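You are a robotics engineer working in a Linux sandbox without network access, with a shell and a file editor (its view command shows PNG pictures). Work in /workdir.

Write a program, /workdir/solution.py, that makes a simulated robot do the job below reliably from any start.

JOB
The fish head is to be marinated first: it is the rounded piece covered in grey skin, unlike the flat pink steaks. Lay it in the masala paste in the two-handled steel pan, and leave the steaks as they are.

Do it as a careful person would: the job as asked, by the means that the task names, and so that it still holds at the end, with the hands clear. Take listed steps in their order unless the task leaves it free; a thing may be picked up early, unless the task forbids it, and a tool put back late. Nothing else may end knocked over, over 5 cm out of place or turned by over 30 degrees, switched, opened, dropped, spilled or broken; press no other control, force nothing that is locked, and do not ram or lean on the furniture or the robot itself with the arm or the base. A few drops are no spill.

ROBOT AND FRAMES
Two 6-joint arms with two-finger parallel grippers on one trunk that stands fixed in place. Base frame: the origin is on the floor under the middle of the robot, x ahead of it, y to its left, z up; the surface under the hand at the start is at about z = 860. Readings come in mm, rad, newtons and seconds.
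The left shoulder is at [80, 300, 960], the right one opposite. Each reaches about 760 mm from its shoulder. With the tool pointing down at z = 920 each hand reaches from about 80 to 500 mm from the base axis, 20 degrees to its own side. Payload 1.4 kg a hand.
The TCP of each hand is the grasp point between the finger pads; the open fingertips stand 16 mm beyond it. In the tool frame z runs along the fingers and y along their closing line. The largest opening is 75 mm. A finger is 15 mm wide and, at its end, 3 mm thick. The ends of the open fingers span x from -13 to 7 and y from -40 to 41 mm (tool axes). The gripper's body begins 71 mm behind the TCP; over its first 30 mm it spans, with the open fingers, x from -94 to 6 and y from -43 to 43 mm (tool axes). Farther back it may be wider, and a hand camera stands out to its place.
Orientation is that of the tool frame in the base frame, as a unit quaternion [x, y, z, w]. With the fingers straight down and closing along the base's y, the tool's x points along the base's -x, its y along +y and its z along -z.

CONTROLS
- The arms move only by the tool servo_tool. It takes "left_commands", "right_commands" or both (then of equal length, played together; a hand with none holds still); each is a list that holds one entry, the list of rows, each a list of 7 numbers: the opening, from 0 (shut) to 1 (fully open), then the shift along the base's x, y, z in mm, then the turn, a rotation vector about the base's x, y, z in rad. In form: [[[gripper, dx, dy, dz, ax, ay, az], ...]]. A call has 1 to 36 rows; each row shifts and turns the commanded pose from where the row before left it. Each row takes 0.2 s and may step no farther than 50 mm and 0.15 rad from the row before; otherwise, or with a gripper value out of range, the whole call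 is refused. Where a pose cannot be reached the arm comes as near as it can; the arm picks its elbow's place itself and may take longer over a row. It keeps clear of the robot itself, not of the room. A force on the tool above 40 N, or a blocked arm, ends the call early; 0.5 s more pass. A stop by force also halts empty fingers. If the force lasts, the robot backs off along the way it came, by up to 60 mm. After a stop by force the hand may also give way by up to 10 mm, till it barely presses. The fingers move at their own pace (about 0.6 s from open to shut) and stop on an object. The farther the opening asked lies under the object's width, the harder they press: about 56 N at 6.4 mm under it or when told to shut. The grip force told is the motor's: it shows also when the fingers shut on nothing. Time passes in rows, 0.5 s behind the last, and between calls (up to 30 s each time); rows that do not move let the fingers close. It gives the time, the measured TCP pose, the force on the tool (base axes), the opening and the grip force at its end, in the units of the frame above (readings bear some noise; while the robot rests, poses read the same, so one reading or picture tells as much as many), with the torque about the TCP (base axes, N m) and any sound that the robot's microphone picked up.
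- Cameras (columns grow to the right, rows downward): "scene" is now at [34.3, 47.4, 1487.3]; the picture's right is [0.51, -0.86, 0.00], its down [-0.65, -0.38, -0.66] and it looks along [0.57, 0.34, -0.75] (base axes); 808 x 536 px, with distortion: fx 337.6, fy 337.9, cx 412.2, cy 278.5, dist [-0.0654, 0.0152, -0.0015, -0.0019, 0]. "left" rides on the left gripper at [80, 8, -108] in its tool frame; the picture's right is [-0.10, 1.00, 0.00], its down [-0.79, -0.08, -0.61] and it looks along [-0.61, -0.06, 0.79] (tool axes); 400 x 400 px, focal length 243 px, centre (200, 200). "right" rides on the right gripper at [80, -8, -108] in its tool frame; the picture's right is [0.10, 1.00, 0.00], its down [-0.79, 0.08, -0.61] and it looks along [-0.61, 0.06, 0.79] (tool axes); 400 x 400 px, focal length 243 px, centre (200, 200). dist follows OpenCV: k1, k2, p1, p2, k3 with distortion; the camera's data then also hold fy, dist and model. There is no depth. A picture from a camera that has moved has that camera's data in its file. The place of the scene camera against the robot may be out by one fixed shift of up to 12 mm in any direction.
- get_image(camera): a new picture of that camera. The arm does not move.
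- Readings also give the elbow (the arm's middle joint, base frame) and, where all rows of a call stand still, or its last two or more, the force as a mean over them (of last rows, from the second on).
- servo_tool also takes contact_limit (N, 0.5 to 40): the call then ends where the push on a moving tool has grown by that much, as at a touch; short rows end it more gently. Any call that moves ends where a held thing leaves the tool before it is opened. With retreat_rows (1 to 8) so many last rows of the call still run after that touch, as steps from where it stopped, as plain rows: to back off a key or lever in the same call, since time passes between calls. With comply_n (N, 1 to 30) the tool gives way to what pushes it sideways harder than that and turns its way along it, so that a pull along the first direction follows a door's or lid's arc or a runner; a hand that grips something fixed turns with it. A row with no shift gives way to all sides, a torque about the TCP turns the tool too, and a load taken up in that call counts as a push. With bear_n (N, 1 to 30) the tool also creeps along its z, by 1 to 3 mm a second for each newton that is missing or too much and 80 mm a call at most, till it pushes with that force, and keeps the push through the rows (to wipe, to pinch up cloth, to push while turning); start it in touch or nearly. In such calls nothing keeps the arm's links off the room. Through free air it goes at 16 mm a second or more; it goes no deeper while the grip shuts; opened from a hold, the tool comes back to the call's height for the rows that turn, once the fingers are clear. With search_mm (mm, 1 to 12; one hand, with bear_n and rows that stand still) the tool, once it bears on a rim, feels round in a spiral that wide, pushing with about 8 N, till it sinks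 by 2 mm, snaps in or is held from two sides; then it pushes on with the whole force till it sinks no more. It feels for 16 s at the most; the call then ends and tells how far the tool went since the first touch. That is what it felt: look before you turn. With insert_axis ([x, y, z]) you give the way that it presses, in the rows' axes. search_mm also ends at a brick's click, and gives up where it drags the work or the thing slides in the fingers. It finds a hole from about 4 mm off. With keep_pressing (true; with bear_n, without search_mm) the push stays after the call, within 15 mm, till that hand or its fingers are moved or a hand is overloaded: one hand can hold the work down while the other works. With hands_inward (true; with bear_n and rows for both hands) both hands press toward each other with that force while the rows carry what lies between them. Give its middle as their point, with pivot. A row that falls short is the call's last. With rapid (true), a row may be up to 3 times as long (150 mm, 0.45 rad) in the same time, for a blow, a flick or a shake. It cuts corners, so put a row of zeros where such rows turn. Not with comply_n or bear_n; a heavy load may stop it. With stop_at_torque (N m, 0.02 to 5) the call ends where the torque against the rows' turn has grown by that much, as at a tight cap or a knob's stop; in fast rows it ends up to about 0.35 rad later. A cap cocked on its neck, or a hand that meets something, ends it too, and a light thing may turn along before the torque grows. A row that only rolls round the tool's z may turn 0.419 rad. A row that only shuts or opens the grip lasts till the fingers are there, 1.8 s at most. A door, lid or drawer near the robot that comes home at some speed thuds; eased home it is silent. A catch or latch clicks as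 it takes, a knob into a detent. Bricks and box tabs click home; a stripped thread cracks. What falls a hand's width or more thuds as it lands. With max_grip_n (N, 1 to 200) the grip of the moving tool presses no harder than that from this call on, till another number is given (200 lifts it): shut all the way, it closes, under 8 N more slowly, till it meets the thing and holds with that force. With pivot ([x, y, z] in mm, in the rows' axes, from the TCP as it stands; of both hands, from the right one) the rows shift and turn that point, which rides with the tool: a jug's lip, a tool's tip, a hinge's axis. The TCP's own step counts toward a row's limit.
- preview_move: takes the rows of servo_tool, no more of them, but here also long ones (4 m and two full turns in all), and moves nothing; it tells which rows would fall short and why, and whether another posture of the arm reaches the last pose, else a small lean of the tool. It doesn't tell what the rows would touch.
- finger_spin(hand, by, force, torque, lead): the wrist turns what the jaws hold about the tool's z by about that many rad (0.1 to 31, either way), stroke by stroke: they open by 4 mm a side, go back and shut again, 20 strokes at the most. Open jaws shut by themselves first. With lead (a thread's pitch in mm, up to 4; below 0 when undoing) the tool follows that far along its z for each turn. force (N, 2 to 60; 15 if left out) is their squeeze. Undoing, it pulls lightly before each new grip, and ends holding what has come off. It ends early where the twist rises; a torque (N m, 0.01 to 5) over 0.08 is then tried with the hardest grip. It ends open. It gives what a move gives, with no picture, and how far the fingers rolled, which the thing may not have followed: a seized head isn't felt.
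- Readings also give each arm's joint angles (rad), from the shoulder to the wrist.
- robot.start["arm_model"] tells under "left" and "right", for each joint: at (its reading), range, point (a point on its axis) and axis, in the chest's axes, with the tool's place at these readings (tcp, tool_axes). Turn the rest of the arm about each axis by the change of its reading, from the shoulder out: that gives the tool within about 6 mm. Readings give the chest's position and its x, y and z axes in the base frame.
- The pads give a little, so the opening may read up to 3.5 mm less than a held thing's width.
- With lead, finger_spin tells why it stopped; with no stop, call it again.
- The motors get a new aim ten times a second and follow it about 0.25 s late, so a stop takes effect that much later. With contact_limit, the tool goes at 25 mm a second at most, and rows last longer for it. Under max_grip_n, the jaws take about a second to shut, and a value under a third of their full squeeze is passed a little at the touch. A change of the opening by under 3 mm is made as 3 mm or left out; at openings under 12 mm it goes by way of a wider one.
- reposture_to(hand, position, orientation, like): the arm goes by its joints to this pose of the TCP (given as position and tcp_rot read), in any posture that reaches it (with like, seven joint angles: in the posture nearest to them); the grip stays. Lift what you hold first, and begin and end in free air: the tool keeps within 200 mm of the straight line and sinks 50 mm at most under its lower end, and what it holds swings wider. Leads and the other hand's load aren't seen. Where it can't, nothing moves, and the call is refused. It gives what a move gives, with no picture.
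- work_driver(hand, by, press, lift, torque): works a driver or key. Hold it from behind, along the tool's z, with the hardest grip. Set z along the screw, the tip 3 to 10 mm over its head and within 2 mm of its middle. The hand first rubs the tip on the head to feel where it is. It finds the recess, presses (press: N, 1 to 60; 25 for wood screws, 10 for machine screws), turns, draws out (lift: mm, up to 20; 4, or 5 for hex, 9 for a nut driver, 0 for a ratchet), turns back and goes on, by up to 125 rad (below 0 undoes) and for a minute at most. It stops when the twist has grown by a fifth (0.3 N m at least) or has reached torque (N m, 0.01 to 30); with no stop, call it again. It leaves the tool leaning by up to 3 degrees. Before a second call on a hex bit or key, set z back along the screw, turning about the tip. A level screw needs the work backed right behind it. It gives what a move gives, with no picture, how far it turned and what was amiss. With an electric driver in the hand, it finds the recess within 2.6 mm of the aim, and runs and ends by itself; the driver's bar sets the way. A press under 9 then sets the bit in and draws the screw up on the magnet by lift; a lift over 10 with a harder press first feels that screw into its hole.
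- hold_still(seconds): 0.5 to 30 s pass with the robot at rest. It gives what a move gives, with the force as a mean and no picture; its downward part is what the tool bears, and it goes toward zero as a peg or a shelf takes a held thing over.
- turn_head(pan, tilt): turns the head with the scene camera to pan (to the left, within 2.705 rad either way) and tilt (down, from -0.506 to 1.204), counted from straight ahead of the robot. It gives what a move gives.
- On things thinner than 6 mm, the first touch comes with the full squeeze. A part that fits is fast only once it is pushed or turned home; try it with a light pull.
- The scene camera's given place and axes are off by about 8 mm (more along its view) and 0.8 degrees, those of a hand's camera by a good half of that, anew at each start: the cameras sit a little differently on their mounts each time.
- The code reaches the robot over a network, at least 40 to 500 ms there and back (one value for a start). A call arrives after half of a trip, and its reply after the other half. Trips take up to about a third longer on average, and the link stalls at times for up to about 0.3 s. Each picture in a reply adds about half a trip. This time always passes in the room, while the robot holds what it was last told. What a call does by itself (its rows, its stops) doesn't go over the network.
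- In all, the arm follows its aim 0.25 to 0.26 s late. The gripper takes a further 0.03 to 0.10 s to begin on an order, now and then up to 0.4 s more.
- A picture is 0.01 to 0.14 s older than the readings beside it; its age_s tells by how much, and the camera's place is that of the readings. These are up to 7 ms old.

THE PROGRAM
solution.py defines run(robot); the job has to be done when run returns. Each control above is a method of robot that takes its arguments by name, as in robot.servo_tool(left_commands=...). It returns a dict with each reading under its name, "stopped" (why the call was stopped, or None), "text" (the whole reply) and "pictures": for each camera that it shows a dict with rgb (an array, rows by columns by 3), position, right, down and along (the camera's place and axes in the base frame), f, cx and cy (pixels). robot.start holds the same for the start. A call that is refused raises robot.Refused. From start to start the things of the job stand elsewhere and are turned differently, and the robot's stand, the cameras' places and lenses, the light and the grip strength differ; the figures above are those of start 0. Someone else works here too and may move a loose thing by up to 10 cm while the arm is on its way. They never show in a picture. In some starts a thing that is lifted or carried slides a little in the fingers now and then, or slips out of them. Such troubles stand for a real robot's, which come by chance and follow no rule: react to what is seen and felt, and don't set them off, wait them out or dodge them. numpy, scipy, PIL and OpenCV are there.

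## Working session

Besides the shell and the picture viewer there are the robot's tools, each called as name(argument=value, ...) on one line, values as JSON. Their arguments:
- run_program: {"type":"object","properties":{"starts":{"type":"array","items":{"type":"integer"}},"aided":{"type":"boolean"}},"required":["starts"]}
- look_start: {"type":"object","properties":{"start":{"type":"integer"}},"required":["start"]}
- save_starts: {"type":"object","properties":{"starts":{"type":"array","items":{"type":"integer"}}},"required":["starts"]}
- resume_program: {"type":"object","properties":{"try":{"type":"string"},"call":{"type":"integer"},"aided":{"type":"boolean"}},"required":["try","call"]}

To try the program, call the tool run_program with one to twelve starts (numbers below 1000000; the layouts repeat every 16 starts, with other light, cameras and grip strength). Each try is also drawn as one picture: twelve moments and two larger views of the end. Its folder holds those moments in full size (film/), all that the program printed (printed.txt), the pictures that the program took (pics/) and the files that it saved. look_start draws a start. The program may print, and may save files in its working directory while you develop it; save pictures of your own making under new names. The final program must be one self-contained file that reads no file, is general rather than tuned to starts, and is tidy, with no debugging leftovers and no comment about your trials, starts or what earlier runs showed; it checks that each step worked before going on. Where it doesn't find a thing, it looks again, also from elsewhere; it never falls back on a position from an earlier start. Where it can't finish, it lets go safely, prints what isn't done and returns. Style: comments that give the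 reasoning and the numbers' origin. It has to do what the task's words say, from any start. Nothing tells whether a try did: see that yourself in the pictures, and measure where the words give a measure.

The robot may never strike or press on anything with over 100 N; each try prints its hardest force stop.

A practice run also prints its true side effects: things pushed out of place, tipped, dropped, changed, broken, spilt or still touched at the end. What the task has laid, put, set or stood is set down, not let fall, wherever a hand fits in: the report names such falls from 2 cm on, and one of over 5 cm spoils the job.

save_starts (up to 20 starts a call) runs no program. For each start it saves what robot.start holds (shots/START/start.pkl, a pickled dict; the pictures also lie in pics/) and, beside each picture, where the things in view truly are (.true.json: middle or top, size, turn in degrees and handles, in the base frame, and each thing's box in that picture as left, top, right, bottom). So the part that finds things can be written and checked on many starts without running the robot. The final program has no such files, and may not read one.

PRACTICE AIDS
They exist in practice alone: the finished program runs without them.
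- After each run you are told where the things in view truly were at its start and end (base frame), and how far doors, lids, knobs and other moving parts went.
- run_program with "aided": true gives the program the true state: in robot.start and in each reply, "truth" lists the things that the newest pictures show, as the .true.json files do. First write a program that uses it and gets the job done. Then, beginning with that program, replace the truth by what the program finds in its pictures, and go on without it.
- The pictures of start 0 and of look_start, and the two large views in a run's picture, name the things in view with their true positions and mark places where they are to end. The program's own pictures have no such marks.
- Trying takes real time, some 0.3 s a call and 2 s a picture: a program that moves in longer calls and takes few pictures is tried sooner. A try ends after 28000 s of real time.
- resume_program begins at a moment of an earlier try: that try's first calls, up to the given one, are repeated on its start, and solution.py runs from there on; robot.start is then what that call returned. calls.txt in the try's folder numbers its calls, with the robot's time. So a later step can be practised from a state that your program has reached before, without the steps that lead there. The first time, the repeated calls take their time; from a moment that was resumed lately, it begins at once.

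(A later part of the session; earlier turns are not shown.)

View /workdir/view/m.png

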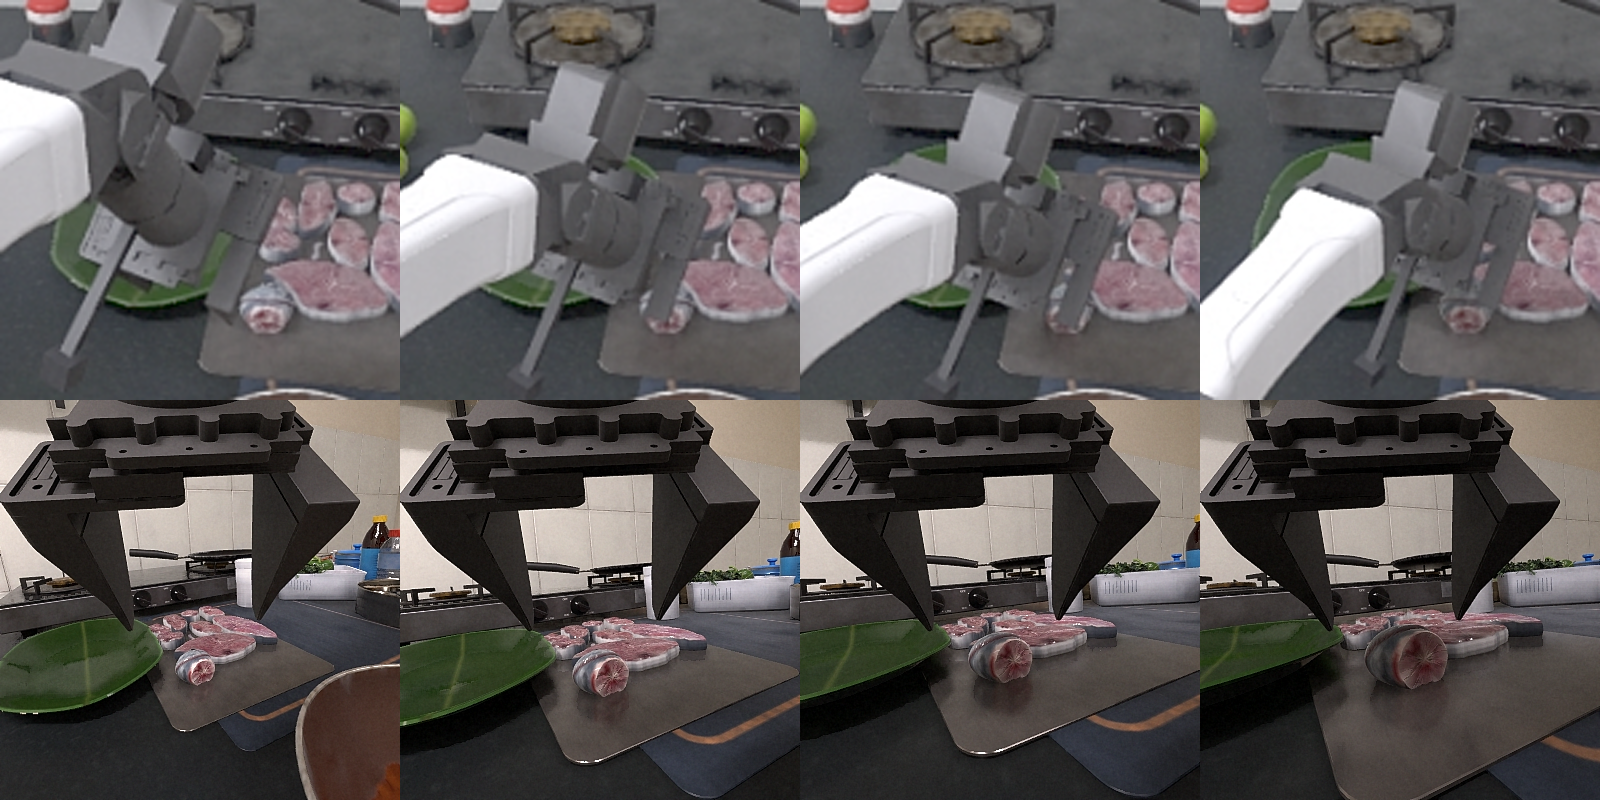

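```bash
cd /workdir; cat > dev/base.py <<'E'
import numpy as np, pickle
from scipy.spatial.transform import Rotation as Rot
def rv(v): return Rot.from_rotvec(v).as_matrix()
DOWN=np.array([[-1.,0,0],[0,1,0],[0,0,-1]])
def ori(az,tilt,roll=0): return rv([0,0,az])@rv([0,-np.radians(tilt),0])@DOWN@rv([0,0,np.radians(roll)])
def pose(r,h): return np.array(r[h+'_position']),Rot.from_quat(r[h+'_tcp_rot']).as_matrix()
def rows(p0,R0,p1,R1,g,step=40,astep=.12):
    d=np.array(p1)-p0; w=Rot.from_matrix(R1@R0.T).as_rotvec()
    n=int(max(1,np.ceil(np.linalg.norm(d)/step),np.ceil(np.linalg.norm(w)/astep)))
    return [[g,*map(float,d/n),*map(float,w/n)]]*n
class A:
    def __init__(s,robot,h):
        s.robot=robot;s.h=h;s.r=robot.start;s.cp,s.cR=pose(s.r,h);s.log=[robot.start];s.g=1
    def go(s,p,R=None,g=None,step=40,still=0,**k):
        h=s.h
        if R is None: R=s.cR
        if g is not None: s.g=g
        rw=rows(s.cp,s.cR,p,R,s.g,step)+[[s.g,0,0,0,0,0,0]]*still
        r=s.r=s.robot.servo_tool(**{h+'_commands':[rw]},**k)
        s.cp,s.cR=np.array(p,float),R
        mp,mR=pose(r,h)
        print('cmd',s.cp.round(1),'at',mp,'err',(mp-s.cp).round(1),np.degrees(Rot.from_matrix(mR@R.T).as_rotvec()).round(1),'cam',(mp+mR@[80,8 if h=='left' else -8,-108]).round(1),r['stopped'],'F',r[h+'_ft_force'],r[h+'_torque'],'gap',r[h+'_finger_gap'],r[h+'_grip_force'],r['t'])
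        if r['stopped']: s.cp,s.cR=mp,mR
        s.log.append(r)
        return r
    def pic(s,c=None):
        r=s.robot.get_image(camera=c or s.h); r['last']={k:v for k,v in s.r.items() if k not in('pictures','truth','text')}; s.log.append(r); return r
    def save(s): pickle.dump(s.log,open('log.pkl','wb'))
def thing(r,n):
    for t in r['truth']:
        if t['name']==n: return t
E
cat dev/base.py > solution.py; cat >> solution.py <<'E'
def run(robot):
    a=A(robot,'left')
    robot.turn_head(pan=0.3,tilt=0.9)
    a.go(a.cp+[0,0,80])
    for tilt in (75,62,50,30):
        R=ori(0,tilt)
        zc=max(-(R@[80,8,-108])[2]+15,20)
        a.go([590,300,860+zc+50],R)
        a.go([590,300,860+zc+20],R,still=3)
        r=a.go([590,300,860+zc-35],R,step=4,contact_limit=8)
        print(r['text'][:r['text'].find('left_position')])
        a.pic();a.pic('scene')
        a.go(a.cp+[0,0,50])
    a.save()
E
```

```text
(no output)
```

run_program(starts=[0,16])

```text
start 0: the program ran to its end; ended at 31 s after 26 calls; force stops 0; side effects: none; picture: runs/003_start0/film.png
truly, at the start (base frame, mm): fish head middle [707.0, 55.0, 877.0]; kadai top [440.0, 8.0, 864.0], turned -176.0 degrees; cumin cup middle [613.0, -399.0, 885.0], turned -90.0 degrees; mustard cup middle [652.0, -351.0, 885.0], turned -90.0 degrees; garam masala cup middle [635.0, -458.0, 885.0], turned -90.0 degrees; kadai pan middle [440.0, 8.0, 907.0], turned -176.0 degrees; round spice box middle [674.0, -409.0, 890.0], turned -90.0 degrees; coriander cup middle [713.0, -361.0, 885.0], turned -90.0 degrees; top counter unit drawer middle [521.0, 585.0, 736.0], slid to 0.0 (shut 0.0, open 475.0); turmeric cup middle [735.0, -419.0, 885.0], turned -90.0 degrees; spice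 spoon middle [737.0, -431.0, 907.0], turned -110.0 degrees; semolina plate middle [715.0, 480.0, 873.0], turned -90.0 degrees; bag of flour middle [511.0, 134.0, 568.0], turned -90.0 degrees; blue work mat middle [784.0, -133.0, 861.0], turned -90.0 degrees; second counter unit drawer middle [521.0, 585.0, 591.0], slid to 0.0 (shut 0.0, open 475.0); green leaf platter middle [822.0, 186.0, 874.0], turned -90.0 degrees
truly, at the end (base frame, mm): fish head middle [707.0, 55.0, 877.0]; kadai top [440.0, 8.0, 864.0], turned -176.0 degrees; semolina plate middle [715.0, 480.0, 873.0], turned -90.0 degrees; mustard cup middle [652.0, -351.0, 885.0], turned -90.0 degrees; green leaf platter middle [822.0, 186.0, 874.0], turned -90.0 degrees; garam masala cup middle [635.0, -458.0, 885.0], turned -90.0 degrees; round spice box middle [674.0, -409.0, 890.0], turned -90.0 degrees; kadai pan middle [440.0, 8.0, 907.0], turned -176.0 degrees; coriander cup middle [713.0, -361.0, 885.0], turned -90.0 degrees; small fish steak middle [806.0, 55.0, 873.0]; lime middle [900.0, 410.0, 883.0], turned -90.0 degrees; top counter unit drawer middle [521.0, 585.0, 736.0], slid to 0.0 (shut 0.0, open 475.0); large fish steak middle [748.0, -3.0, 871.0]; turmeric cup middle [735.0, -419.0, 885.0], turned -90.0 degrees; spice spoon middle [737.0, -431.0, 907.0], turned -110.0 degrees; steel chopping board middle [787.0, 0.0, 862.0], turned -90.0 degrees
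truly, parts that move: top counter unit drawer slides from 0 (shut) to 475 (open) mm: 0 at the start, 0 to 0 on the way, 0 at the end; second counter unit drawer slides from 0 (shut) to 475 (open) mm: 0 at the start, 0 to 0 on the way, 0 at the end
] err [-2.7 -1.   3.1] [ 0.1 -0.1 -0.1] cam [454.4 307.2 927.8] None F [-6.9, -0.9, -0.8] [0.03, -0.04, 0.03] gap 75.0 0.0 11.6
cmd [590.  300.  914.9] at [589.3 299.7 921.7] err [-0.7 -0.3  6.8] [ 0.1 -0.  -0.1] cam [456.4 307.9 901.8] None F [0.0, -0.3, 2.1] [-0.02, 0.06, -0.06] gap 75.0 0.0 13.1
cmd [590.  300.  859.9] at [587.7 300.3 893.6] err [-2.3  0.3 33.7] [-0.1  0.7 -0.1] cam [454.6 308.4 875.2] stopped in row 8 (left hand): the force on the tool changed by as much as was asked; the commanded pose now lies on the row's line, as far along as the tool got F [0.3, -0.2, 0.0] [0.02, 0.03, 0.01] gap 75.0 0.0 15.4
t: 15.4

cmd [587.7 300.3 943.6] at [586.7 299.5 938.3] err [-1.  -0.8 -5.3] [ 0.   0.8 -0. ] cam [453.3 307.6 921.7] None F [0.7, 0.5, -2.6] [-0.01, -0.08, 0.01] gap 75.0 0.1 17.0
cmd [590. 300. 930.] at [588.1 300.3 934.6] err [-1.9  0.3  4.6] [ 0.  -0.4  0. ] cam [453.9 308.3 941.8] None F [-7.7, 0.0, -1.3] [0.01, -0.09, 0.02] gap 75.0 0.1 18.0
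cmd [590. 300. 900.] at [591.3 299.9 909.6] err [ 1.3 -0.1  9.6] [ 0.  -0.8 -0.1] cam [457.1 308.1 915.8] None F [-0.1, -1.0, 1.7] [-0.02, 0.03, 0.01] gap 75.0 0.1 19.5
cmd [590. 300. 845.] at [595.2 300.4 883.5] err [ 5.2  0.4 38.5] [-0.2 -2.  -0.2] cam [460.9 308.9 887. ] stopped in row 11 (left hand): the force on the tool changed by as much as was asked; the commanded pose now lies on the row's line, as far along as the tool got F [1.1, 0.2, -0.2] [0.03, 0.1, 0.04] gap 75.0 0.1 22.3
t: 22.3

cmd [595.2 300.4 933.5] at [592.9 299.8 923.4] err [ -2.3  -0.6 -10.1] [0.1 1.  0. ] cam [458.7 308.2 929.4] None F [-1.6, 0.1, -3.2] [0.01, -0.09, -0.03] gap 75.0 0.1 24.0
cmd [590. 300. 930.] at [588.6 300.2 932.5] err [-1.4  0.2  2.5] [ 0.2 -0.4  0.1] cam [465.  307.9 985.2] None F [-10.5, -1.1, -2.8] [-0.07, -0.09, 0.04] gap 75.0 0.1 25.4
cmd [590. 300. 900.] at [589.2 299.9 905.7] err [-0.8 -0.1  5.7] [ 0.1 -0.5 -0.1] cam [465.5 307.9 958.2] None F [0.6, -0.6, 1.8] [-0.06, 0.04, -0.03] gap 75.0 0.1 26.9
cmd [590. 300. 845.] at [589.7 301.3 881.9] err [-0.3  1.3 36.9] [ 0.2 -0.1  0.1] cam [466.3 309.  935.2] stopped in row 10 (left hand): the force on the tool changed by as much as was asked; the commanded pose now lies on the row's line, as far along as the tool got F [-10.1, -0.1, -2.3] [0.0, -0.06, 0.06] gap 75.0 0.1 29.6
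t: 29.6

cmd [589.7 301.3 931.9] at [587.3 301.  922.8] err [-2.4 -0.3 -9.1] [-0.1  1.3 -0. ] cam [465.1 308.8 978.8] None F [-5.4, -0.8, -3.2] [0.04, -0.07, 0.03] gap 75.0 0.1 31.1

start 16: the program ran to its end; ended at 35 s after 26 calls; force stops 0; side effects: none; picture: runs/003_start16/film.png
truly, at the start (base frame, mm): fish head middle [707.0, 55.0, 877.0]; kadai top [440.0, 8.0, 864.0], turned -176.0 degrees; cumin cup middle [613.0, -399.0, 885.0], turned -90.0 degrees; mustard cup middle [652.0, -351.0, 885.0], turned -90.0 degrees; garam masala cup middle [635.0, -458.0, 885.0], turned -90.0 degrees; kadai pan middle [440.0, 8.0, 907.0], turned -176.0 degrees; chilli cup middle [674.0, -409.0, 885.0], turned -90.0 degrees; round spice box middle [674.0, -409.0, 890.0], turned -90.0 degrees; coriander cup middle [713.0, -361.0, 885.0], turned -90.0 degrees; top counter unit drawer middle [521.0, 585.0, 736.0], slid to 0.0 (shut 0.0, open 475.0); turmeric cup middle [735.0, -419.0, 885.0], turned -90.0 degrees; spice spoon middle [737.0, -431.0, 907.0], turned -110.0 degrees; semolina plate middle [715.0, 480.0, 873.0], turned -90.0 degrees; bag of flour middle [511.0, 134.0, 568.0], turned -90.0 degrees; blue work mat middle [784.0, -133.0, 861.0], turned -90.0 degrees; second counter unit drawer middle [521.0, 585.0, 591.0], slid to 0.0 (shut 0.0, open 475.0)
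truly, at the end (base frame, mm): fish head middle [707.0, 55.0, 877.0]; kadai top [440.0, 8.0, 864.0], turned -176.0 degrees; semolina plate middle [715.0, 480.0, 873.0], turned -90.0 degrees; mustard cup middle [652.0, -351.0, 885.0], turned -90.0 degrees; green leaf platter middle [822.0, 186.0, 874.0], turned -90.0 degrees; garam masala cup middle [635.0, -458.0, 885.0], turned -90.0 degrees; round spice box middle [674.0, -409.0, 890.0], turned -90.0 degrees; kadai pan middle [440.0, 8.0, 907.0], turned -176.0 degrees; coriander cup middle [713.0, -361.0, 885.0], turned -90.0 degrees; small fish steak middle [806.0, 55.0, 873.0]; lime middle [900.0, 410.0, 883.0], turned -90.0 degrees; large fish steak middle [748.0, -3.0, 871.0]; top counter unit drawer middle [521.0, 585.0, 736.0], slid to 0.0 (shut 0.0, open 475.0); turmeric cup middle [735.0, -419.0, 885.0], turned -90.0 degrees; spice spoon middle [737.0, -431.0, 907.0], turned -110.0 degrees; steel chopping board middle [787.0, 0.0, 862.0], turned -90.0 degrees
truly, parts that move: top counter unit drawer slides from 0 (shut) to 475 (open) mm: 0 at the start, 0 to 0 on the way, 0 at the end; second counter unit drawer slides from 0 (shut) to 475 (open) mm: 0 at the start, 0 to 0 on the way, 0 at the end
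87.  299.6 946.3] err [-3.  -0.4  1.4] [-0.   0.3 -0.2] cam [454.  308.  927.1] None F [-6.9, 1.0, -1.4] [-0.01, -0.08, -0.04] gap 75.0 0.1 12.8
cmd [590.  300.  914.9] at [589.5 300.2 919.7] err [-0.5  0.2  4.8] [0.  0.2 0. ] cam [456.5 308.2 900.1] None F [0.5, -0.2, 1.1] [0.02, 0.05, -0.07] gap 75.0 0.0 14.4
cmd [590.  300.  859.9] at [589.5 299.5 894.5] err [-0.5 -0.5 34.6] [0.  0.4 0. ] cam [456.4 307.5 875.5] stopped in row 10 (left hand): the force on the tool changed by as much as was asked; the commanded pose now lies on the row's line, as far along as the tool got F [-0.1, 0.6, -0.7] [0.02, 0.05, 0.0] gap 75.0 0.1 17.2
t: 17.2

cmd [589.5 299.5 944.5] at [586.5 301.  935.4] err [-3.   1.5 -9.1] [-0.1  1.2  0.1] cam [453.1 308.8 919.1] None F [-0.8, -1.3, -4.5] [0.01, -0.11, 0.0] gap 75.0 0.0 19.2
cmd [590. 300. 930.] at [586.7 300.5 933. ] err [-3.3  0.5  3. ] [-0.2 -0.1  0.1] cam [452.5 308.4 941. ] None F [-5.3, -1.0, -0.3] [0.04, -0.09, 0.05] gap 75.0 0.0 20.3
cmd [590. 300. 900.] at [589.5 300.3 906.7] err [-0.5  0.3  6.7] [-0.1 -0.2 -0. ] cam [455.3 308.4 914.5] None F [1.2, 0.0, 2.6] [-0.04, 0.06, 0.02] gap 75.0 0.0 21.9
cmd [590. 300. 845.] at [592.7 300.4 883.3] err [ 2.7  0.4 38.3] [-0.1 -1.3 -0. ] cam [458.4 308.5 888.3] stopped in row 10 (left hand): the force on the tool changed by as much as was asked; the commanded pose now lies on the row's line, as far along as the tool got F [-0.7, 0.1, -0.4] [0.02, 0.04, 0.05] gap 75.0 0.0 24.6
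t: 24.6

cmd [592.7 300.4 933.3] at [590.7 300.5 923.4] err [-2.   0.1 -9.9] [ 0.   1.2 -0. ] cam [456.5 308.6 931.2] None F [0.0, -0.3, -2.4] [0.03, -0.09, -0.01] gap 75.0 0.0 26.4
cmd [590. 300. 930.] at [588.7 298.4 932.9] err [-1.3 -1.6  2.9] [-0.1 -0.1 -0.1] cam [465.3 306.8 986.1] None F [-8.1, 0.6, -4.1] [0.0, -0.05, -0.08] gap 75.0 0.1 28.2
cmd [590. 300. 900.] at [590.1 299.8 906.2] err [ 0.1 -0.2  6.2] [-0.1 -0.1 -0. ] cam [466.7 308.  959.4] None F [1.0, 0.8, 1.5] [-0.03, 0.07, 0.01] gap 75.0 0.0 29.8
cmd [590. 300. 845.] at [587.4 299.6 882.8] err [-2.6 -0.4 37.8] [0.  0.5 0. ] cam [464.5 307.6 937.3] stopped in row 10 (left hand): the force on the tool changed by as much as was asked; the commanded pose now lies on the row's line, as far along as the tool got F [-2.7, 0.2, 0.3] [0.0, 0.05, -0.03] gap 75.0 0.0 32.6
t: 32.6

cmd [587.4 299.6 932.8] at [588.  299.9 926.4] err [ 0.6  0.3 -6.4] [0.1 0.5 0. ] cam [465.6 307.7 981.9] None F [-5.6, -0.6, -2.5] [-0.02, -0.06, -0.04] gap 75.0 0.1 34.5
```

```bash
cd /workdir; for s in 0 16; do sed -n 2,4p runs/003_start$s/printed.txt | sed 's/stopped in.*got//' | cut -c1-200; done; python3 - <<'E'
import cv2,glob,numpy as np
o=[]
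for s in (0,16):
    fs=sorted(glob.glob(f'runs/003_start{s}/pics/*left.png'))[1:]
    o.append(np.hstack([cv2.imread(f)[::-1,::-1] for f in fs]))
cv2.imwrite('view/m.png',np.vstack(o))
E
```

```text
cmd [590.  300.  974.3] at [591.1 297.9 980.6] err [ 1.1 -2.1  6.3] [ 0.1 -0.5 -0.1] cam [466.5 306.2 930.3] None F [-0.7, -0.1, 3.8] [0.0, 0.14, -0.07] gap 75.0 0.1 5.3
cmd [590.  300.  944.3] at [591.9 297.7 950.2] err [ 1.9 -2.3  5.9] [ 0.1 -0.5 -0.1] cam [467.3 306.  899.9] None F [0.7, -0.8, 1.8] [0.01, 0.07, -0.02] gap 75.0 0.0 6.8
cmd [590.  300.  889.3] at [592.3 298.5 933.5] err [ 2.3 -1.5 44.2] [ 0.1 -0.7 -0.1] cam [467.9 306.8 882.6]  F [0.0, 0.1, -0.2] [0.06, 0.1, 0.11] gap 75.0 0.0 9.0
cmd [590.  300.  974.3] at [591.3 298.5 979.9] err [ 1.3 -1.5  5.6] [ 0.1 -0.5 -0.2] cam [466.7 307.  929.6] None F [0.0, 0.2, 3.2] [-0.06, 0.15, -0.07] gap 75.0 0.0 5.4
cmd [590.  300.  944.3] at [591.3 299.4 950.4] err [ 1.3 -0.6  6.1] [ 0.1 -0.5 -0.1] cam [466.7 307.7 900.1] None F [-0.5, 0.5, 1.9] [0.02, 0.07, -0.02] gap 75.0 0.1 7.0
cmd [590.  300.  889.3] at [592.  299.3 933.9] err [ 2.  -0.7 44.6] [ 0.1 -0.9 -0.1] cam [467.8 307.6 882.7]  F [-0.3, -0.2, -1.1] [0.04, 0.17, 0.09] gap 75.0 0.0 9.3
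```

View /workdir/view/m.png

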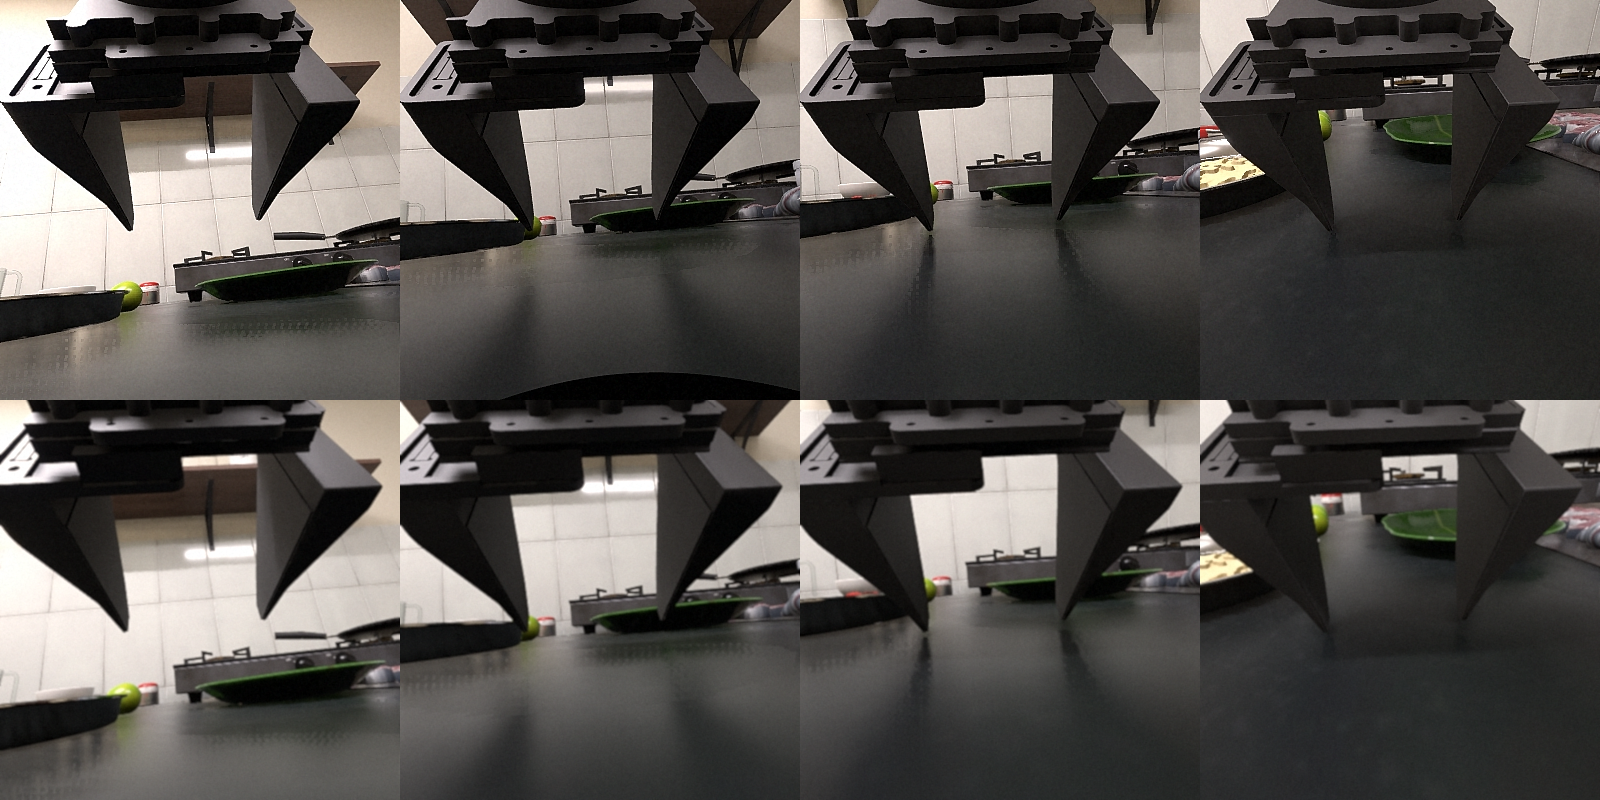

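```bash
cd /workdir; cat > dev/base.py <<'E'
import numpy as np, pickle
from scipy.spatial.transform import Rotation as Rot
_f=open('log.txt','w')
def P(*a): print(*a,file=_f,flush=True)
def rv(v): return Rot.from_rotvec(v).as_matrix()
DOWN=np.array([[-1.,0,0],[0,1,0],[0,0,-1]])
def ori(az,tilt,roll=0): return rv([0,0,az])@rv([0,-np.radians(tilt),0])@DOWN@rv([0,0,np.radians(roll)])
def pose(r,h): return np.array(r[h+'_position']),Rot.from_quat(r[h+'_tcp_rot']).as_matrix()
def rows(p0,R0,p1,R1,g,step=40,astep=.12):
    d=np.array(p1)-p0; w=Rot.from_matrix(R1@R0.T).as_rotvec()
    n=int(max(1,np.ceil(np.linalg.norm(d)/step),np.ceil(np.linalg.norm(w)/astep)))
    return [[g,*map(float,d/n),*map(float,w/n)]]*n
class A:
    def __init__(s,robot,h):
        s.robot=robot;s.h=h;s.r=robot.start;s.cp,s.cR=pose(s.r,h);s.log=[robot.start];s.g=1
    def go(s,p,R=None,g=None,step=40,still=0,**k):
        h=s.h
        if R is None: R=s.cR
        if g is not None: s.g=g
        rw=rows(s.cp,s.cR,p,R,s.g,step)+[[s.g,0,0,0,0,0,0]]*still
        r=s.r=s.robot.servo_tool(**{h+'_commands':[rw]},**k)
        s.cp,s.cR=np.array(p,float),R
        mp,mR=pose(r,h)
        P('cmd',s.cp.round(0),'at',mp,np.degrees(Rot.from_matrix(mR@R.T).as_rotvec()).round(1),'camz',(mp+mR@[80,0,-108]).round(0)[2],(r['stopped'] or '')[:60],'F',r[h+'_ft_force'],'gap',r[h+'_finger_gap'],r[h+'_grip_force'],'elb',r[h+'_joint angles'][3],r['t'])
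        if r['stopped']: s.cp,s.cR=mp,mR
        s.log.append(r)
        return r
    def settle(s,p,R,n=3,tol=1.5,**k):
        s.go(p,R,**k)
        for i in range(n):
            mp,mR=pose(s.r,s.h)
            if np.linalg.norm(mp-p)<tol: break
            s.go(s.cp+(p-mp)*.8,rv(.8*Rot.from_matrix(R@mR.T).as_rotvec())@s.cR)
    def pic(s,c=None,tag=''):
        r=s.robot.get_image(camera=c or s.h); r['tag']=tag; r['last']={k:v for k,v in s.r.items() if k not in('pictures','truth','text')}; s.log.append(r)
        if 'truth' in r: P('  pic',c,tag,[(t['name'],t.get('centre'),t.get('top_z')) for t in r['truth'] if t['name'] in('fish head','kadai pan')])
        return r
    def save(s): pickle.dump(s.log,open('log.pkl','wb'))
def thing(r,n):
    for t in r['truth']:
        if t['name']==n: return t
E
cat dev/base.py > solution.py; cat >> solution.py <<'E'
def run(robot):
    H=np.array(thing(robot.start,'fish head')['centre']); K=np.array(thing(robot.start,'kadai')['top'])
    h='left' if H[1]>0 else 'right'; sy=300 if h=='left' else -300
    a=A(robot,h)
    robot.turn_head(pan=float(np.arctan2(H[1]+K[1],H[0]+K[0])),tilt=0.9)
    a.pic('scene','first')
    a.go(a.cp+[0,0,130])
    def aim():
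        az=np.arctan2(H[1]-sy,H[0]-60); return az,np.array([np.cos(az),np.sin(az),0])
    az,e=aim(); Z=np.array([0,0,1.])
    a.go(H-200*e+Z*150,ori(az,20)); a.pic(tag='v0')
    a.go(H-150*e+Z*120,ori(az,35)); r=a.pic(tag='v1'); r2=a.pic('scene','v1')
    H=np.array((thing(r,'fish head') or thing(r2,'fish head'))['centre']); az,e=aim()
    rad=np.hypot(H[0]-60,H[1]-sy)-20
    tilt=57 if rad<685 else 61
    R=ori(az,tilt)
    a.go(H-100*e+Z*90,R); a.pic(tag='v2')
    a.settle(H-60*e+Z*50,R); r=a.pic(tag='v3')
    H=np.array(thing(r,'fish head')['centre']); az,e=aim(); R=ori(az,tilt)
    back=0 if rad<685 else 10
    a.settle(H-back*e+Z*45,R); a.pic(tag='v4')
    a.go(H-back*e+Z*22,R,step=10)
    a.go(a.cp-Z*32,step=4,contact_limit=8); a.pic(tag='v5')
    a.go(a.cp+Z*4)
    a.go(a.cp,g=0,still=6,max_grip_n=20); a.pic(tag='shut')
    a.go(a.cp+Z*30-e*10,step=10); a.pic(tag='lift')
    a.go(a.cp+Z*100-e*60,step=25); a.pic(tag='high'); r=a.pic('scene','high')
    K=np.array((thing(r,'kadai') or {'top':K})['top'])
    az=np.arctan2(K[1]-sy,K[0]-60); rad=np.hypot(K[0]-60,K[1]-sy)-20
    tilt=max(10,(rad-440)/4.3); R=ori(az,tilt,-40 if h=='left' else 40)
    a.go(K+Z*145,R,step=25); a.pic(tag='over'); a.pic('scene','over')
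    a.go(K+Z*60,step=20); a.pic(tag='in')
    a.go(K+Z*5,step=4,contact_limit=6); a.pic(tag='down')
    a.go(a.cp,g=min(1,(a.r[h+'_finger_gap']+14)/75),still=3); a.pic(tag='open')
    a.go(K+Z*145,step=20); a.pic(tag='out')
    a.go([380,sy,1010],ori(0,10)); a.pic('scene','end')
    a.save()
E
```

```text
(no output)
```

run_program(starts=[0,4,10], aided=true)

```text
start 0: the program ran to its end; ended at 45 s after 44 calls; force stops 0; side effects: none; picture: runs/004_start0/film.png
truly, at the start (base frame, mm): fish head middle [707.0, 55.0, 877.0]; kadai top [440.0, 8.0, 864.0], turned -176.0 degrees; cumin cup middle [613.0, -399.0, 885.0], turned -90.0 degrees; mustard cup middle [652.0, -351.0, 885.0], turned -90.0 degrees; garam masala cup middle [635.0, -458.0, 885.0], turned -90.0 degrees; kadai pan middle [440.0, 8.0, 907.0], turned -176.0 degrees; round spice box middle [674.0, -409.0, 890.0], turned -90.0 degrees; coriander cup middle [713.0, -361.0, 885.0], turned -90.0 degrees; top counter unit drawer middle [521.0, 585.0, 736.0], slid to 0.0 (shut 0.0, open 475.0); turmeric cup middle [735.0, -419.0, 885.0], turned -90.0 degrees; spice spoon middle [737.0, -431.0, 907.0], turned -110.0 degrees; semolina plate middle [715.0, 480.0, 873.0], turned -90.0 degrees; bag of flour middle [511.0, 134.0, 568.0], turned -90.0 degrees; blue work mat middle [784.0, -133.0, 861.0], turned -90.0 degrees; second counter unit drawer middle [521.0, 585.0, 591.0], slid to 0.0 (shut 0.0, open 475.0); green leaf platter middle [822.0, 186.0, 874.0], turned -90.0 degrees
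truly, at the end (base frame, mm): fish head middle [467.0, 17.0, 880.0]; kadai top [440.0, 8.0, 864.0], turned -176.0 degrees; mustard cup middle [652.0, -351.0, 885.0], turned -90.0 degrees; garam masala cup middle [635.0, -458.0, 885.0], turned -90.0 degrees; chilli cup middle [674.0, -409.0, 885.0], turned -90.0 degrees; round spice box middle [674.0, -409.0, 890.0], turned -90.0 degrees; kadai pan middle [440.0, 8.0, 907.0], turned -176.0 degrees; coriander cup middle [713.0, -361.0, 885.0], turned -90.0 degrees; black pepper cup middle [696.0, -467.0, 884.0], turned -90.0 degrees; turmeric cup middle [735.0, -419.0, 885.0], turned -90.0 degrees; spice spoon middle [737.0, -431.0, 907.0], turned -110.0 degrees; semolina plate middle [715.0, 480.0, 873.0], turned -90.0 degrees; spice box lid middle [626.0, -651.0, 874.0], turned -90.0 degrees; top counter unit drawer middle [521.0, 585.0, 736.0], slid to 0.0 (shut 0.0, open 475.0); blue work mat middle [784.0, -133.0, 861.0], turned -90.0 degrees
truly, parts that move: top counter unit drawer slides from 0 (shut) to 475 (open) mm: 0 at the start, 0 to 0 on the way, 0 at the end; second counter unit drawer slides from 0 (shut) to 475 (open) mm: 0 at the start, 0 to 0 on the way, 0 at the end; left stove knob turns from 0 (shut) to 170 (open) degrees: 0 at the start, 0 to 0 on the way, 0 at the end

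start 4: the program ran to its end; ended at 42 s after 44 calls; force stops 0; side effects: none; picture: runs/004_start4/film.png
truly, at the start (base frame, mm): fish head middle [757.0, 105.0, 877.0]; kadai top [460.0, -27.0, 864.0], turned -93.0 degrees; cumin cup middle [663.0, -349.0, 885.0], turned -90.0 degrees; kadai pan middle [460.0, -27.0, 907.0], turned -93.0 degrees; mustard cup middle [702.0, -301.0, 885.0], turned -90.0 degrees; chilli cup middle [724.0, -359.0, 885.0], turned -90.0 degrees; round spice box middle [724.0, -359.0, 890.0], turned -90.0 degrees; coriander cup middle [763.0, -311.0, 885.0], turned -90.0 degrees; black pepper cup middle [746.0, -417.0, 884.0], turned -90.0 degrees; bag of flour middle [561.0, 184.0, 568.0], turned -90.0 degrees; turmeric cup middle [785.0, -369.0, 885.0], turned -90.0 degrees; spice spoon middle [787.0, -381.0, 907.0], turned -110.0 degrees; top counter unit drawer middle [571.0, 635.0, 736.0], slid to 0.0 (shut 0.0, open 475.0); spice box lid middle [676.0, -601.0, 874.0], turned -90.0 degrees; semolina plate middle [765.0, 530.0, 873.0], turned -90.0 degrees
truly, at the end (base frame, mm): fish head middle [757.0, 105.0, 877.0]; kadai top [460.0, -27.0, 864.0], turned -93.0 degrees; cumin cup middle [663.0, -349.0, 885.0], turned -90.0 degrees; kadai pan middle [460.0, -27.0, 907.0], turned -93.0 degrees; mustard cup middle [702.0, -301.0, 885.0], turned -90.0 degrees; garam masala cup middle [685.0, -408.0, 885.0], turned -90.0 degrees; chilli cup middle [724.0, -359.0, 885.0], turned -90.0 degrees; round spice box middle [724.0, -359.0, 890.0], turned -90.0 degrees; coriander cup middle [763.0, -311.0, 885.0], turned -90.0 degrees; black pepper cup middle [746.0, -417.0, 884.0], turned -90.0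 degrees; turmeric cup middle [785.0, -369.0, 885.0], turned -90.0 degrees; spice spoon middle [787.0, -381.0, 907.0], turned -110.0 degrees; spice box lid middle [676.0, -601.0, 874.0], turned -90.0 degrees
truly, parts that move: top counter unit drawer slides from 0 (shut) to 475 (open) mm: 0 at the start, 0 to 0 on the way, 0 at the end; left stove knob turns from 0 (shut) to 170 (open) degrees: 0 at the start, 0 to 0 on the way, 0 at the end

start 10: the program ran to its end; ended at 50 s after 43 calls; force stops 0; side effects: kadai is still touched; picture: runs/004_start10/film.png
truly, at the start (base frame, mm): fish head middle [707.0, 55.0, 877.0]; kadai top [451.0, -142.0, 864.0], turned -3.0 degrees; kadai pan middle [451.0, -142.0, 907.0], turned -3.0 degrees; cumin cup middle [613.0, -399.0, 885.0], turned -90.0 degrees; top counter unit drawer middle [521.0, 585.0, 736.0], slid to 0.0 (shut 0.0, open 475.0); mustard cup middle [652.0, -351.0, 885.0], turned -90.0 degrees; semolina plate middle [715.0, 480.0, 873.0], turned -90.0 degrees; garam masala cup middle [635.0, -458.0, 885.0], turned -90.0 degrees; chilli cup middle [674.0, -409.0, 885.0], turned -90.0 degrees; round spice box middle [674.0, -409.0, 890.0], turned -90.0 degrees; bag of flour middle [511.0, 134.0, 568.0], turned -90.0 degrees; coriander cup middle [713.0, -361.0, 885.0], turned -90.0 degrees; black pepper cup middle [696.0, -467.0, 884.0], turned -90.0 degrees; second counter unit drawer middle [521.0, 585.0, 591.0], slid to 0.0 (shut 0.0, open 475.0); green leaf platter middle [822.0, 186.0, 874.0], turned -90.0 degrees; turmeric cup middle [735.0, -419.0, 885.0], turned -90.0 degrees
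truly, at the end (base frame, mm): fish head middle [708.0, 79.0, 877.0]; kadai top [433.0, -158.0, 872.0], turned 8.0 degrees; kadai pan middle [426.0, -164.0, 913.0], turned 8.0 degrees; cumin cup middle [613.0, -399.0, 885.0], turned -90.0 degrees; mustard cup middle [652.0, -351.0, 885.0], turned -90.0 degrees; garam masala cup middle [635.0, -458.0, 885.0], turned -90.0 degrees; chilli cup middle [674.0, -409.0, 885.0], turned -90.0 degrees; round spice box middle [674.0, -409.0, 890.0], turned -90.0 degrees; semolina plate middle [715.0, 480.0, 873.0], turned -90.0 degrees; top counter unit drawer middle [521.0, 585.0, 736.0], slid to 0.0 (shut 0.0, open 475.0); coriander cup middle [713.0, -361.0, 885.0], turned -90.0 degrees; black pepper cup middle [696.0, -467.0, 884.0], turned -90.0 degrees; turmeric cup middle [735.0, -419.0, 885.0], turned -90.0 degrees
truly, parts that move: top counter unit drawer slides from 0 (shut) to 475 (open) mm: 0 at the start, 0 to 0 on the way, 0 at the end; second counter unit drawer slides from 0 (shut) to 475 (open) mm: 0 at the start, 0 to 0 on the way, 0 at the end; left stove knob turns from 0 (shut) to 170 (open) degrees: 0 at the start, 0 to 0 on the way, 0 at the end
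```

```bash
cd /workdir; for s in 0 4 10; do echo == $s; sed "s/'fish head'/H/; s/'kadai pan'/K/; s/\.0\b//g" runs/004_start$s/log.txt | awk '/v4/{p=1} p' | cut -c1-190| head -$([ $s = 4 ] && echo 9 || echo 24); done; cat > dev/m.py <<'E'
import sys,pickle,numpy as np,cv2
# usage: m.py tags dirs...
tags=sys.argv[1].split(','); o=[]
for d in sys.argv[2:]:
    L=pickle.load(open(d+'/log.pkl','rb')); row=[]
    for t in tags:
        im=np.zeros((400,400,3),np.uint8)
        for r in L:
            if r.get('tag')==t:
                for c,p in r['pictures'].items():
                    if c!='scene': im=p['rgb'][::-1,::-1,::-1]
        row.append(im)
    o.append(np.hstack(row))
im=np.vstack(o); s=min(1,1900/im.shape[1])
cv2.imwrite('view/m.png',cv2.resize(im,None,fx=s,fy=s,interpolation=cv2.INTER_AREA))
E
python3 dev/m.py v0,v3,v5,shut,lift,down runs/004_start{0,4,10}
```

```text
== 0
  pic None v4 [(H, [707, 55, 877], 895), (K, [440, 8, 907], None)]
cmd [707.  55. 899.] at [703.5  72.1 908.9] [-1.3 -1.8  1.5] camz 896  F [11.2, -3.6, 2.2] gap 75 0 elb 0.864 18
cmd [707.  55. 867.] at [709.6  71.5 907.1] [-2.2 -4.7  1.5] camz 887 stopped in row 8 (left hand): the force on the tool changed  F [-2.9, 1.4, 0] gap 75 0.1 elb 0.922 20.2
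  pic None v5 [(H, [709, 59, 877], 895), (K, [440, 8, 907], None)]
cmd [710.  72. 911.] at [708.6  71.  907.2] [0.1 0.2 0.1] camz 887  F [-2.9, 0.3, -2.2] gap 75 0.1 elb 0.918 21.3
cmd [710.  72. 911.] at [710.2  69.  914.5] [-0.4 -0.2 -0.4] camz 893  F [0.3, -0.1, -0.3] gap 0 27.3 elb 0.899 28.1
  pic None shut [(H, [713, 80, 877], 895), (K, [440, 8, 907], None)]
cmd [700.  75. 941.] at [697.9  74.4 922.6] [ 0.5  2.4 -0.4] camz 908  F [6.1, -2.1, -2] gap 0 27 elb 0.923 29.8
  pic None lift [(H, [702, 85, 881], 901), (K, [440, 8, 907], None)]
cmd [ 644.   96. 1041.] at [ 644.5   93.  1027.9] [ 0.3  2.  -0.3] camz 1012  F [10, -3.3, 1.4] gap 0 27.1 elb 1.087 31.7
  pic None high [(H, [651, 104, 987], 1007), (K, [440, 8, 907], None)]
  pic scene high [(H, [650, 103, 986], 1007), (K, [440, 8, 907], None)]
cmd [ 440.    8. 1009.] at [ 503.3   40.1 1015.1] [ -0.6 -17.3  -5.7] camz 1079  F [-4.3, 2.9, -2.9] gap 0 27 elb 0.34 34.3
  pic None over [(H, [489, 59, 976], 996), (K, [440, 8, 907], None)]
  pic scene over [(H, [490, 57, 981], 1001), (K, [440, 8, 907], None)]
cmd [440.   8. 924.] at [506.5  36.7 929.3] [ -1.2 -17.   -5.9] camz 993  F [7.4, -4.9, 2.7] gap 0 27.1 elb 1.028 36.4
  pic None in [(H, [488, 30, 901], 924), (K, [440, 8, 907], None)]
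cmd [440.   8. 869.] at [504.5  36.5 923.4] [ -1.2 -16.7  -5.9] camz 988 stopped in row 3 (left hand): the force on the tool changed  F [7.2, -3.2, 1.9] gap 0 26.8 elb 1.056 37.8
  pic None down [(H, [485, 30, 899], 925), (K, [440, 8, 907], None)]
cmd [504.  36. 923.] at [504.6  36.8 923.2] [-0.   0.   0.1] camz 988  F [4.2, -2.5, 1.1] gap 14 0 elb 1.056 39.6
  pic None open [(H, [467, 17, 879], 897), (K, [440, 8, 907], None)]
cmd [ 440.    8. 1009.] at [ 442.8   10.7 1000.8] [ 0.6 -0.   0.4] camz 1065  F [-0.6, 2.3, -3.6] gap 14 0 elb 0.97 41.9
  pic None out [(H, [467, 17, 880], 897), (K, [440, 8, 907], None)]
cmd [ 380.  300. 1010.] at [ 382.7  299.5 1009.9] [ 0.4 -0.8  0.6] camz 1101  F [6, -1.2, 2] gap 14 0.1 elb 1.477 44.3
== 4
  pic None v4 [(H, [757, 105, 877], 895), (K, [460, -27, 907], None)]
cmd [747. 108. 899.] at [662.1 178.1 877.8] [-2.5 11.2  4.9] camz 884  F [8.7, -1.3, 0.3] gap 74.9 0 elb 1.279 18.4
cmd [747. 108. 867.] at [663.1 178.4 876.6] [-2.7 10.6  5. ] camz 882 stopped in row 3 (left hand): the force on the tool changed  F [0.7, 0.2, 1] gap 74.9 0 elb 1.292 19.5
  pic None v5 [(H, [757, 105, 877], 895), (K, [460, -27, 907], None)]
cmd [663. 178. 881.] at [663.  178.3 877.5] [0. 0. 0.] camz 883  F [6.9, -0.7, -0.8] gap 74.9 0 elb 1.293 20.4
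cmd [663. 178. 881.] at [660.2 179.6 875.2] [-0.3  0.4  0.1] camz 881  F [4, -0.7, 0.1] gap 0.3 0 elb 1.306 26.8
  pic None shut [(H, [757, 105, 877], 895), (K, [460, -27, 907], None)]
cmd [653. 181. 911.] at [652.3 182.3 902.7] [-0.3  0.6  0.2] camz 909  F [4.3, -1, -2.1] gap 0.3 0.1 elb 1.309 28.2
  pic None lift [(H, [757, 105, 877], 895), (K, [460, -27, 907], None)]
== 10
  pic None v4 [(H, [707, 55, 877], 895), (K, [451, -142, 907], None)]
cmd [707.  55. 899.] at [690.1  75.5 880.3] [-0.3  2.8  1.9] camz 878  F [13.9, -5, -0.1] gap 75 0.1 elb 0.899 18.9
cmd [707.  55. 867.] at [712.1  71.1 915.6] [-3.3 -5.9  2. ] camz 892 stopped in row 7 (left hand): the force on the tool changed  F [-2.4, 1.2, -0.8] gap 75 0.2 elb 0.929 21.1
  pic None v5 [(H, [710, 60, 877], 895), (K, [451, -142, 907], None)]
cmd [712.  71. 920.] at [710.8  71.8 915.5] [ 0.1  0.5 -0. ] camz 893  F [-3.9, 1.6, -2.1] gap 75 0 elb 0.923 22.4
cmd [712.  71. 920.] at [712.   71.3 919.6] [-0.1  0.2  0. ] camz 896  F [-2.4, 0.9, -0.1] gap 0 43.1 elb 0.913 29.1
  pic None shut [(H, [710, 79, 877], 895), (K, [451, -142, 907], None)]
cmd [703.  75. 950.] at [702.4  75.2 938.7] [ 0.2  1.2 -0. ] camz 918  F [11.6, -3.8, 1] gap 0 43.4 elb 0.934 31.1
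  pic None lift [(H, [708, 79, 877], 895), (K, [451, -142, 907], None)]
cmd [ 647.   96. 1050.] at [ 647.3   93.7 1042.8] [-0.   0.9  0. ] camz 1021  F [8.3, -2.8, 2.2] gap 0 43.5 elb 1.093 33.2
  pic None high [(H, [708, 79, 877], 895), (K, [451, -142, 907], None)]
  pic scene high [(H, [708, 79, 877], 895), (K, [451, -142, 907], None)]
cmd [ 451. -142. 1009.] at [ 519.2  -60.2 1030.6] [  0.7 -15.5   0.4] camz 1062  F [-5.5, 5.1, -1.5] gap 0 43 elb 0.375 36.5
  pic None over [(H, [708, 79, 877], 895), (K, [451, -142, 907], None)]
  pic scene over [(H, [708, 79, 877], 895), (K, [451, -142, 907], None)]
cmd [ 451. -142.  924.] at [518.5 -60.3 928.6] [  2.4 -13.4   0.2] camz 966  F [4.9, -3.6, 1] gap 0 43.3 elb 1.009 39
  pic None in [(H, [708, 79, 877], 895), (K, [451, -142, 907], None)]
cmd [ 451. -142.  869.] at [515.5 -58.2 913.6] [  2.8 -12.8   0.1] camz 952 stopped in row 3 (left hand): the force on the tool changed  F [0.3, 1, -1.1] gap 0 43.5 elb 1.061 40.7
  pic None down [(H, [708, 79, 877], 895), (K, [451, -142, 907], None)]
cmd [516. -58. 914.] at [516.4 -58.8 913.9] [-0.2 -0.3  0. ] camz 952  F [4.5, -3.9, 1.1] gap 14.1 0.1 elb 1.066 42.8
  pic None open [(H, [708, 79, 877], 895), (K, [450, -146, 907], None)]
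cmd [ 451. -142. 1009.] at [ 464.1 -126.1 1010.2] [-0.3 -2.   0.8] camz 1044  F [-4.6, 6.3, -1.3] gap 13.9 0 elb 0.353 45.5
  pic None out [(H, [708, 79, 877], 895), (K, [421, -185, 921], None)]
cmd [ 380.  300. 1010.] at [ 383.5  306.6 1003.1] [-0.8 -0.6  0.2] camz 1095  F [-2.5, -0.5, -2.8] gap 14.1 0 elb 1.496 49
```

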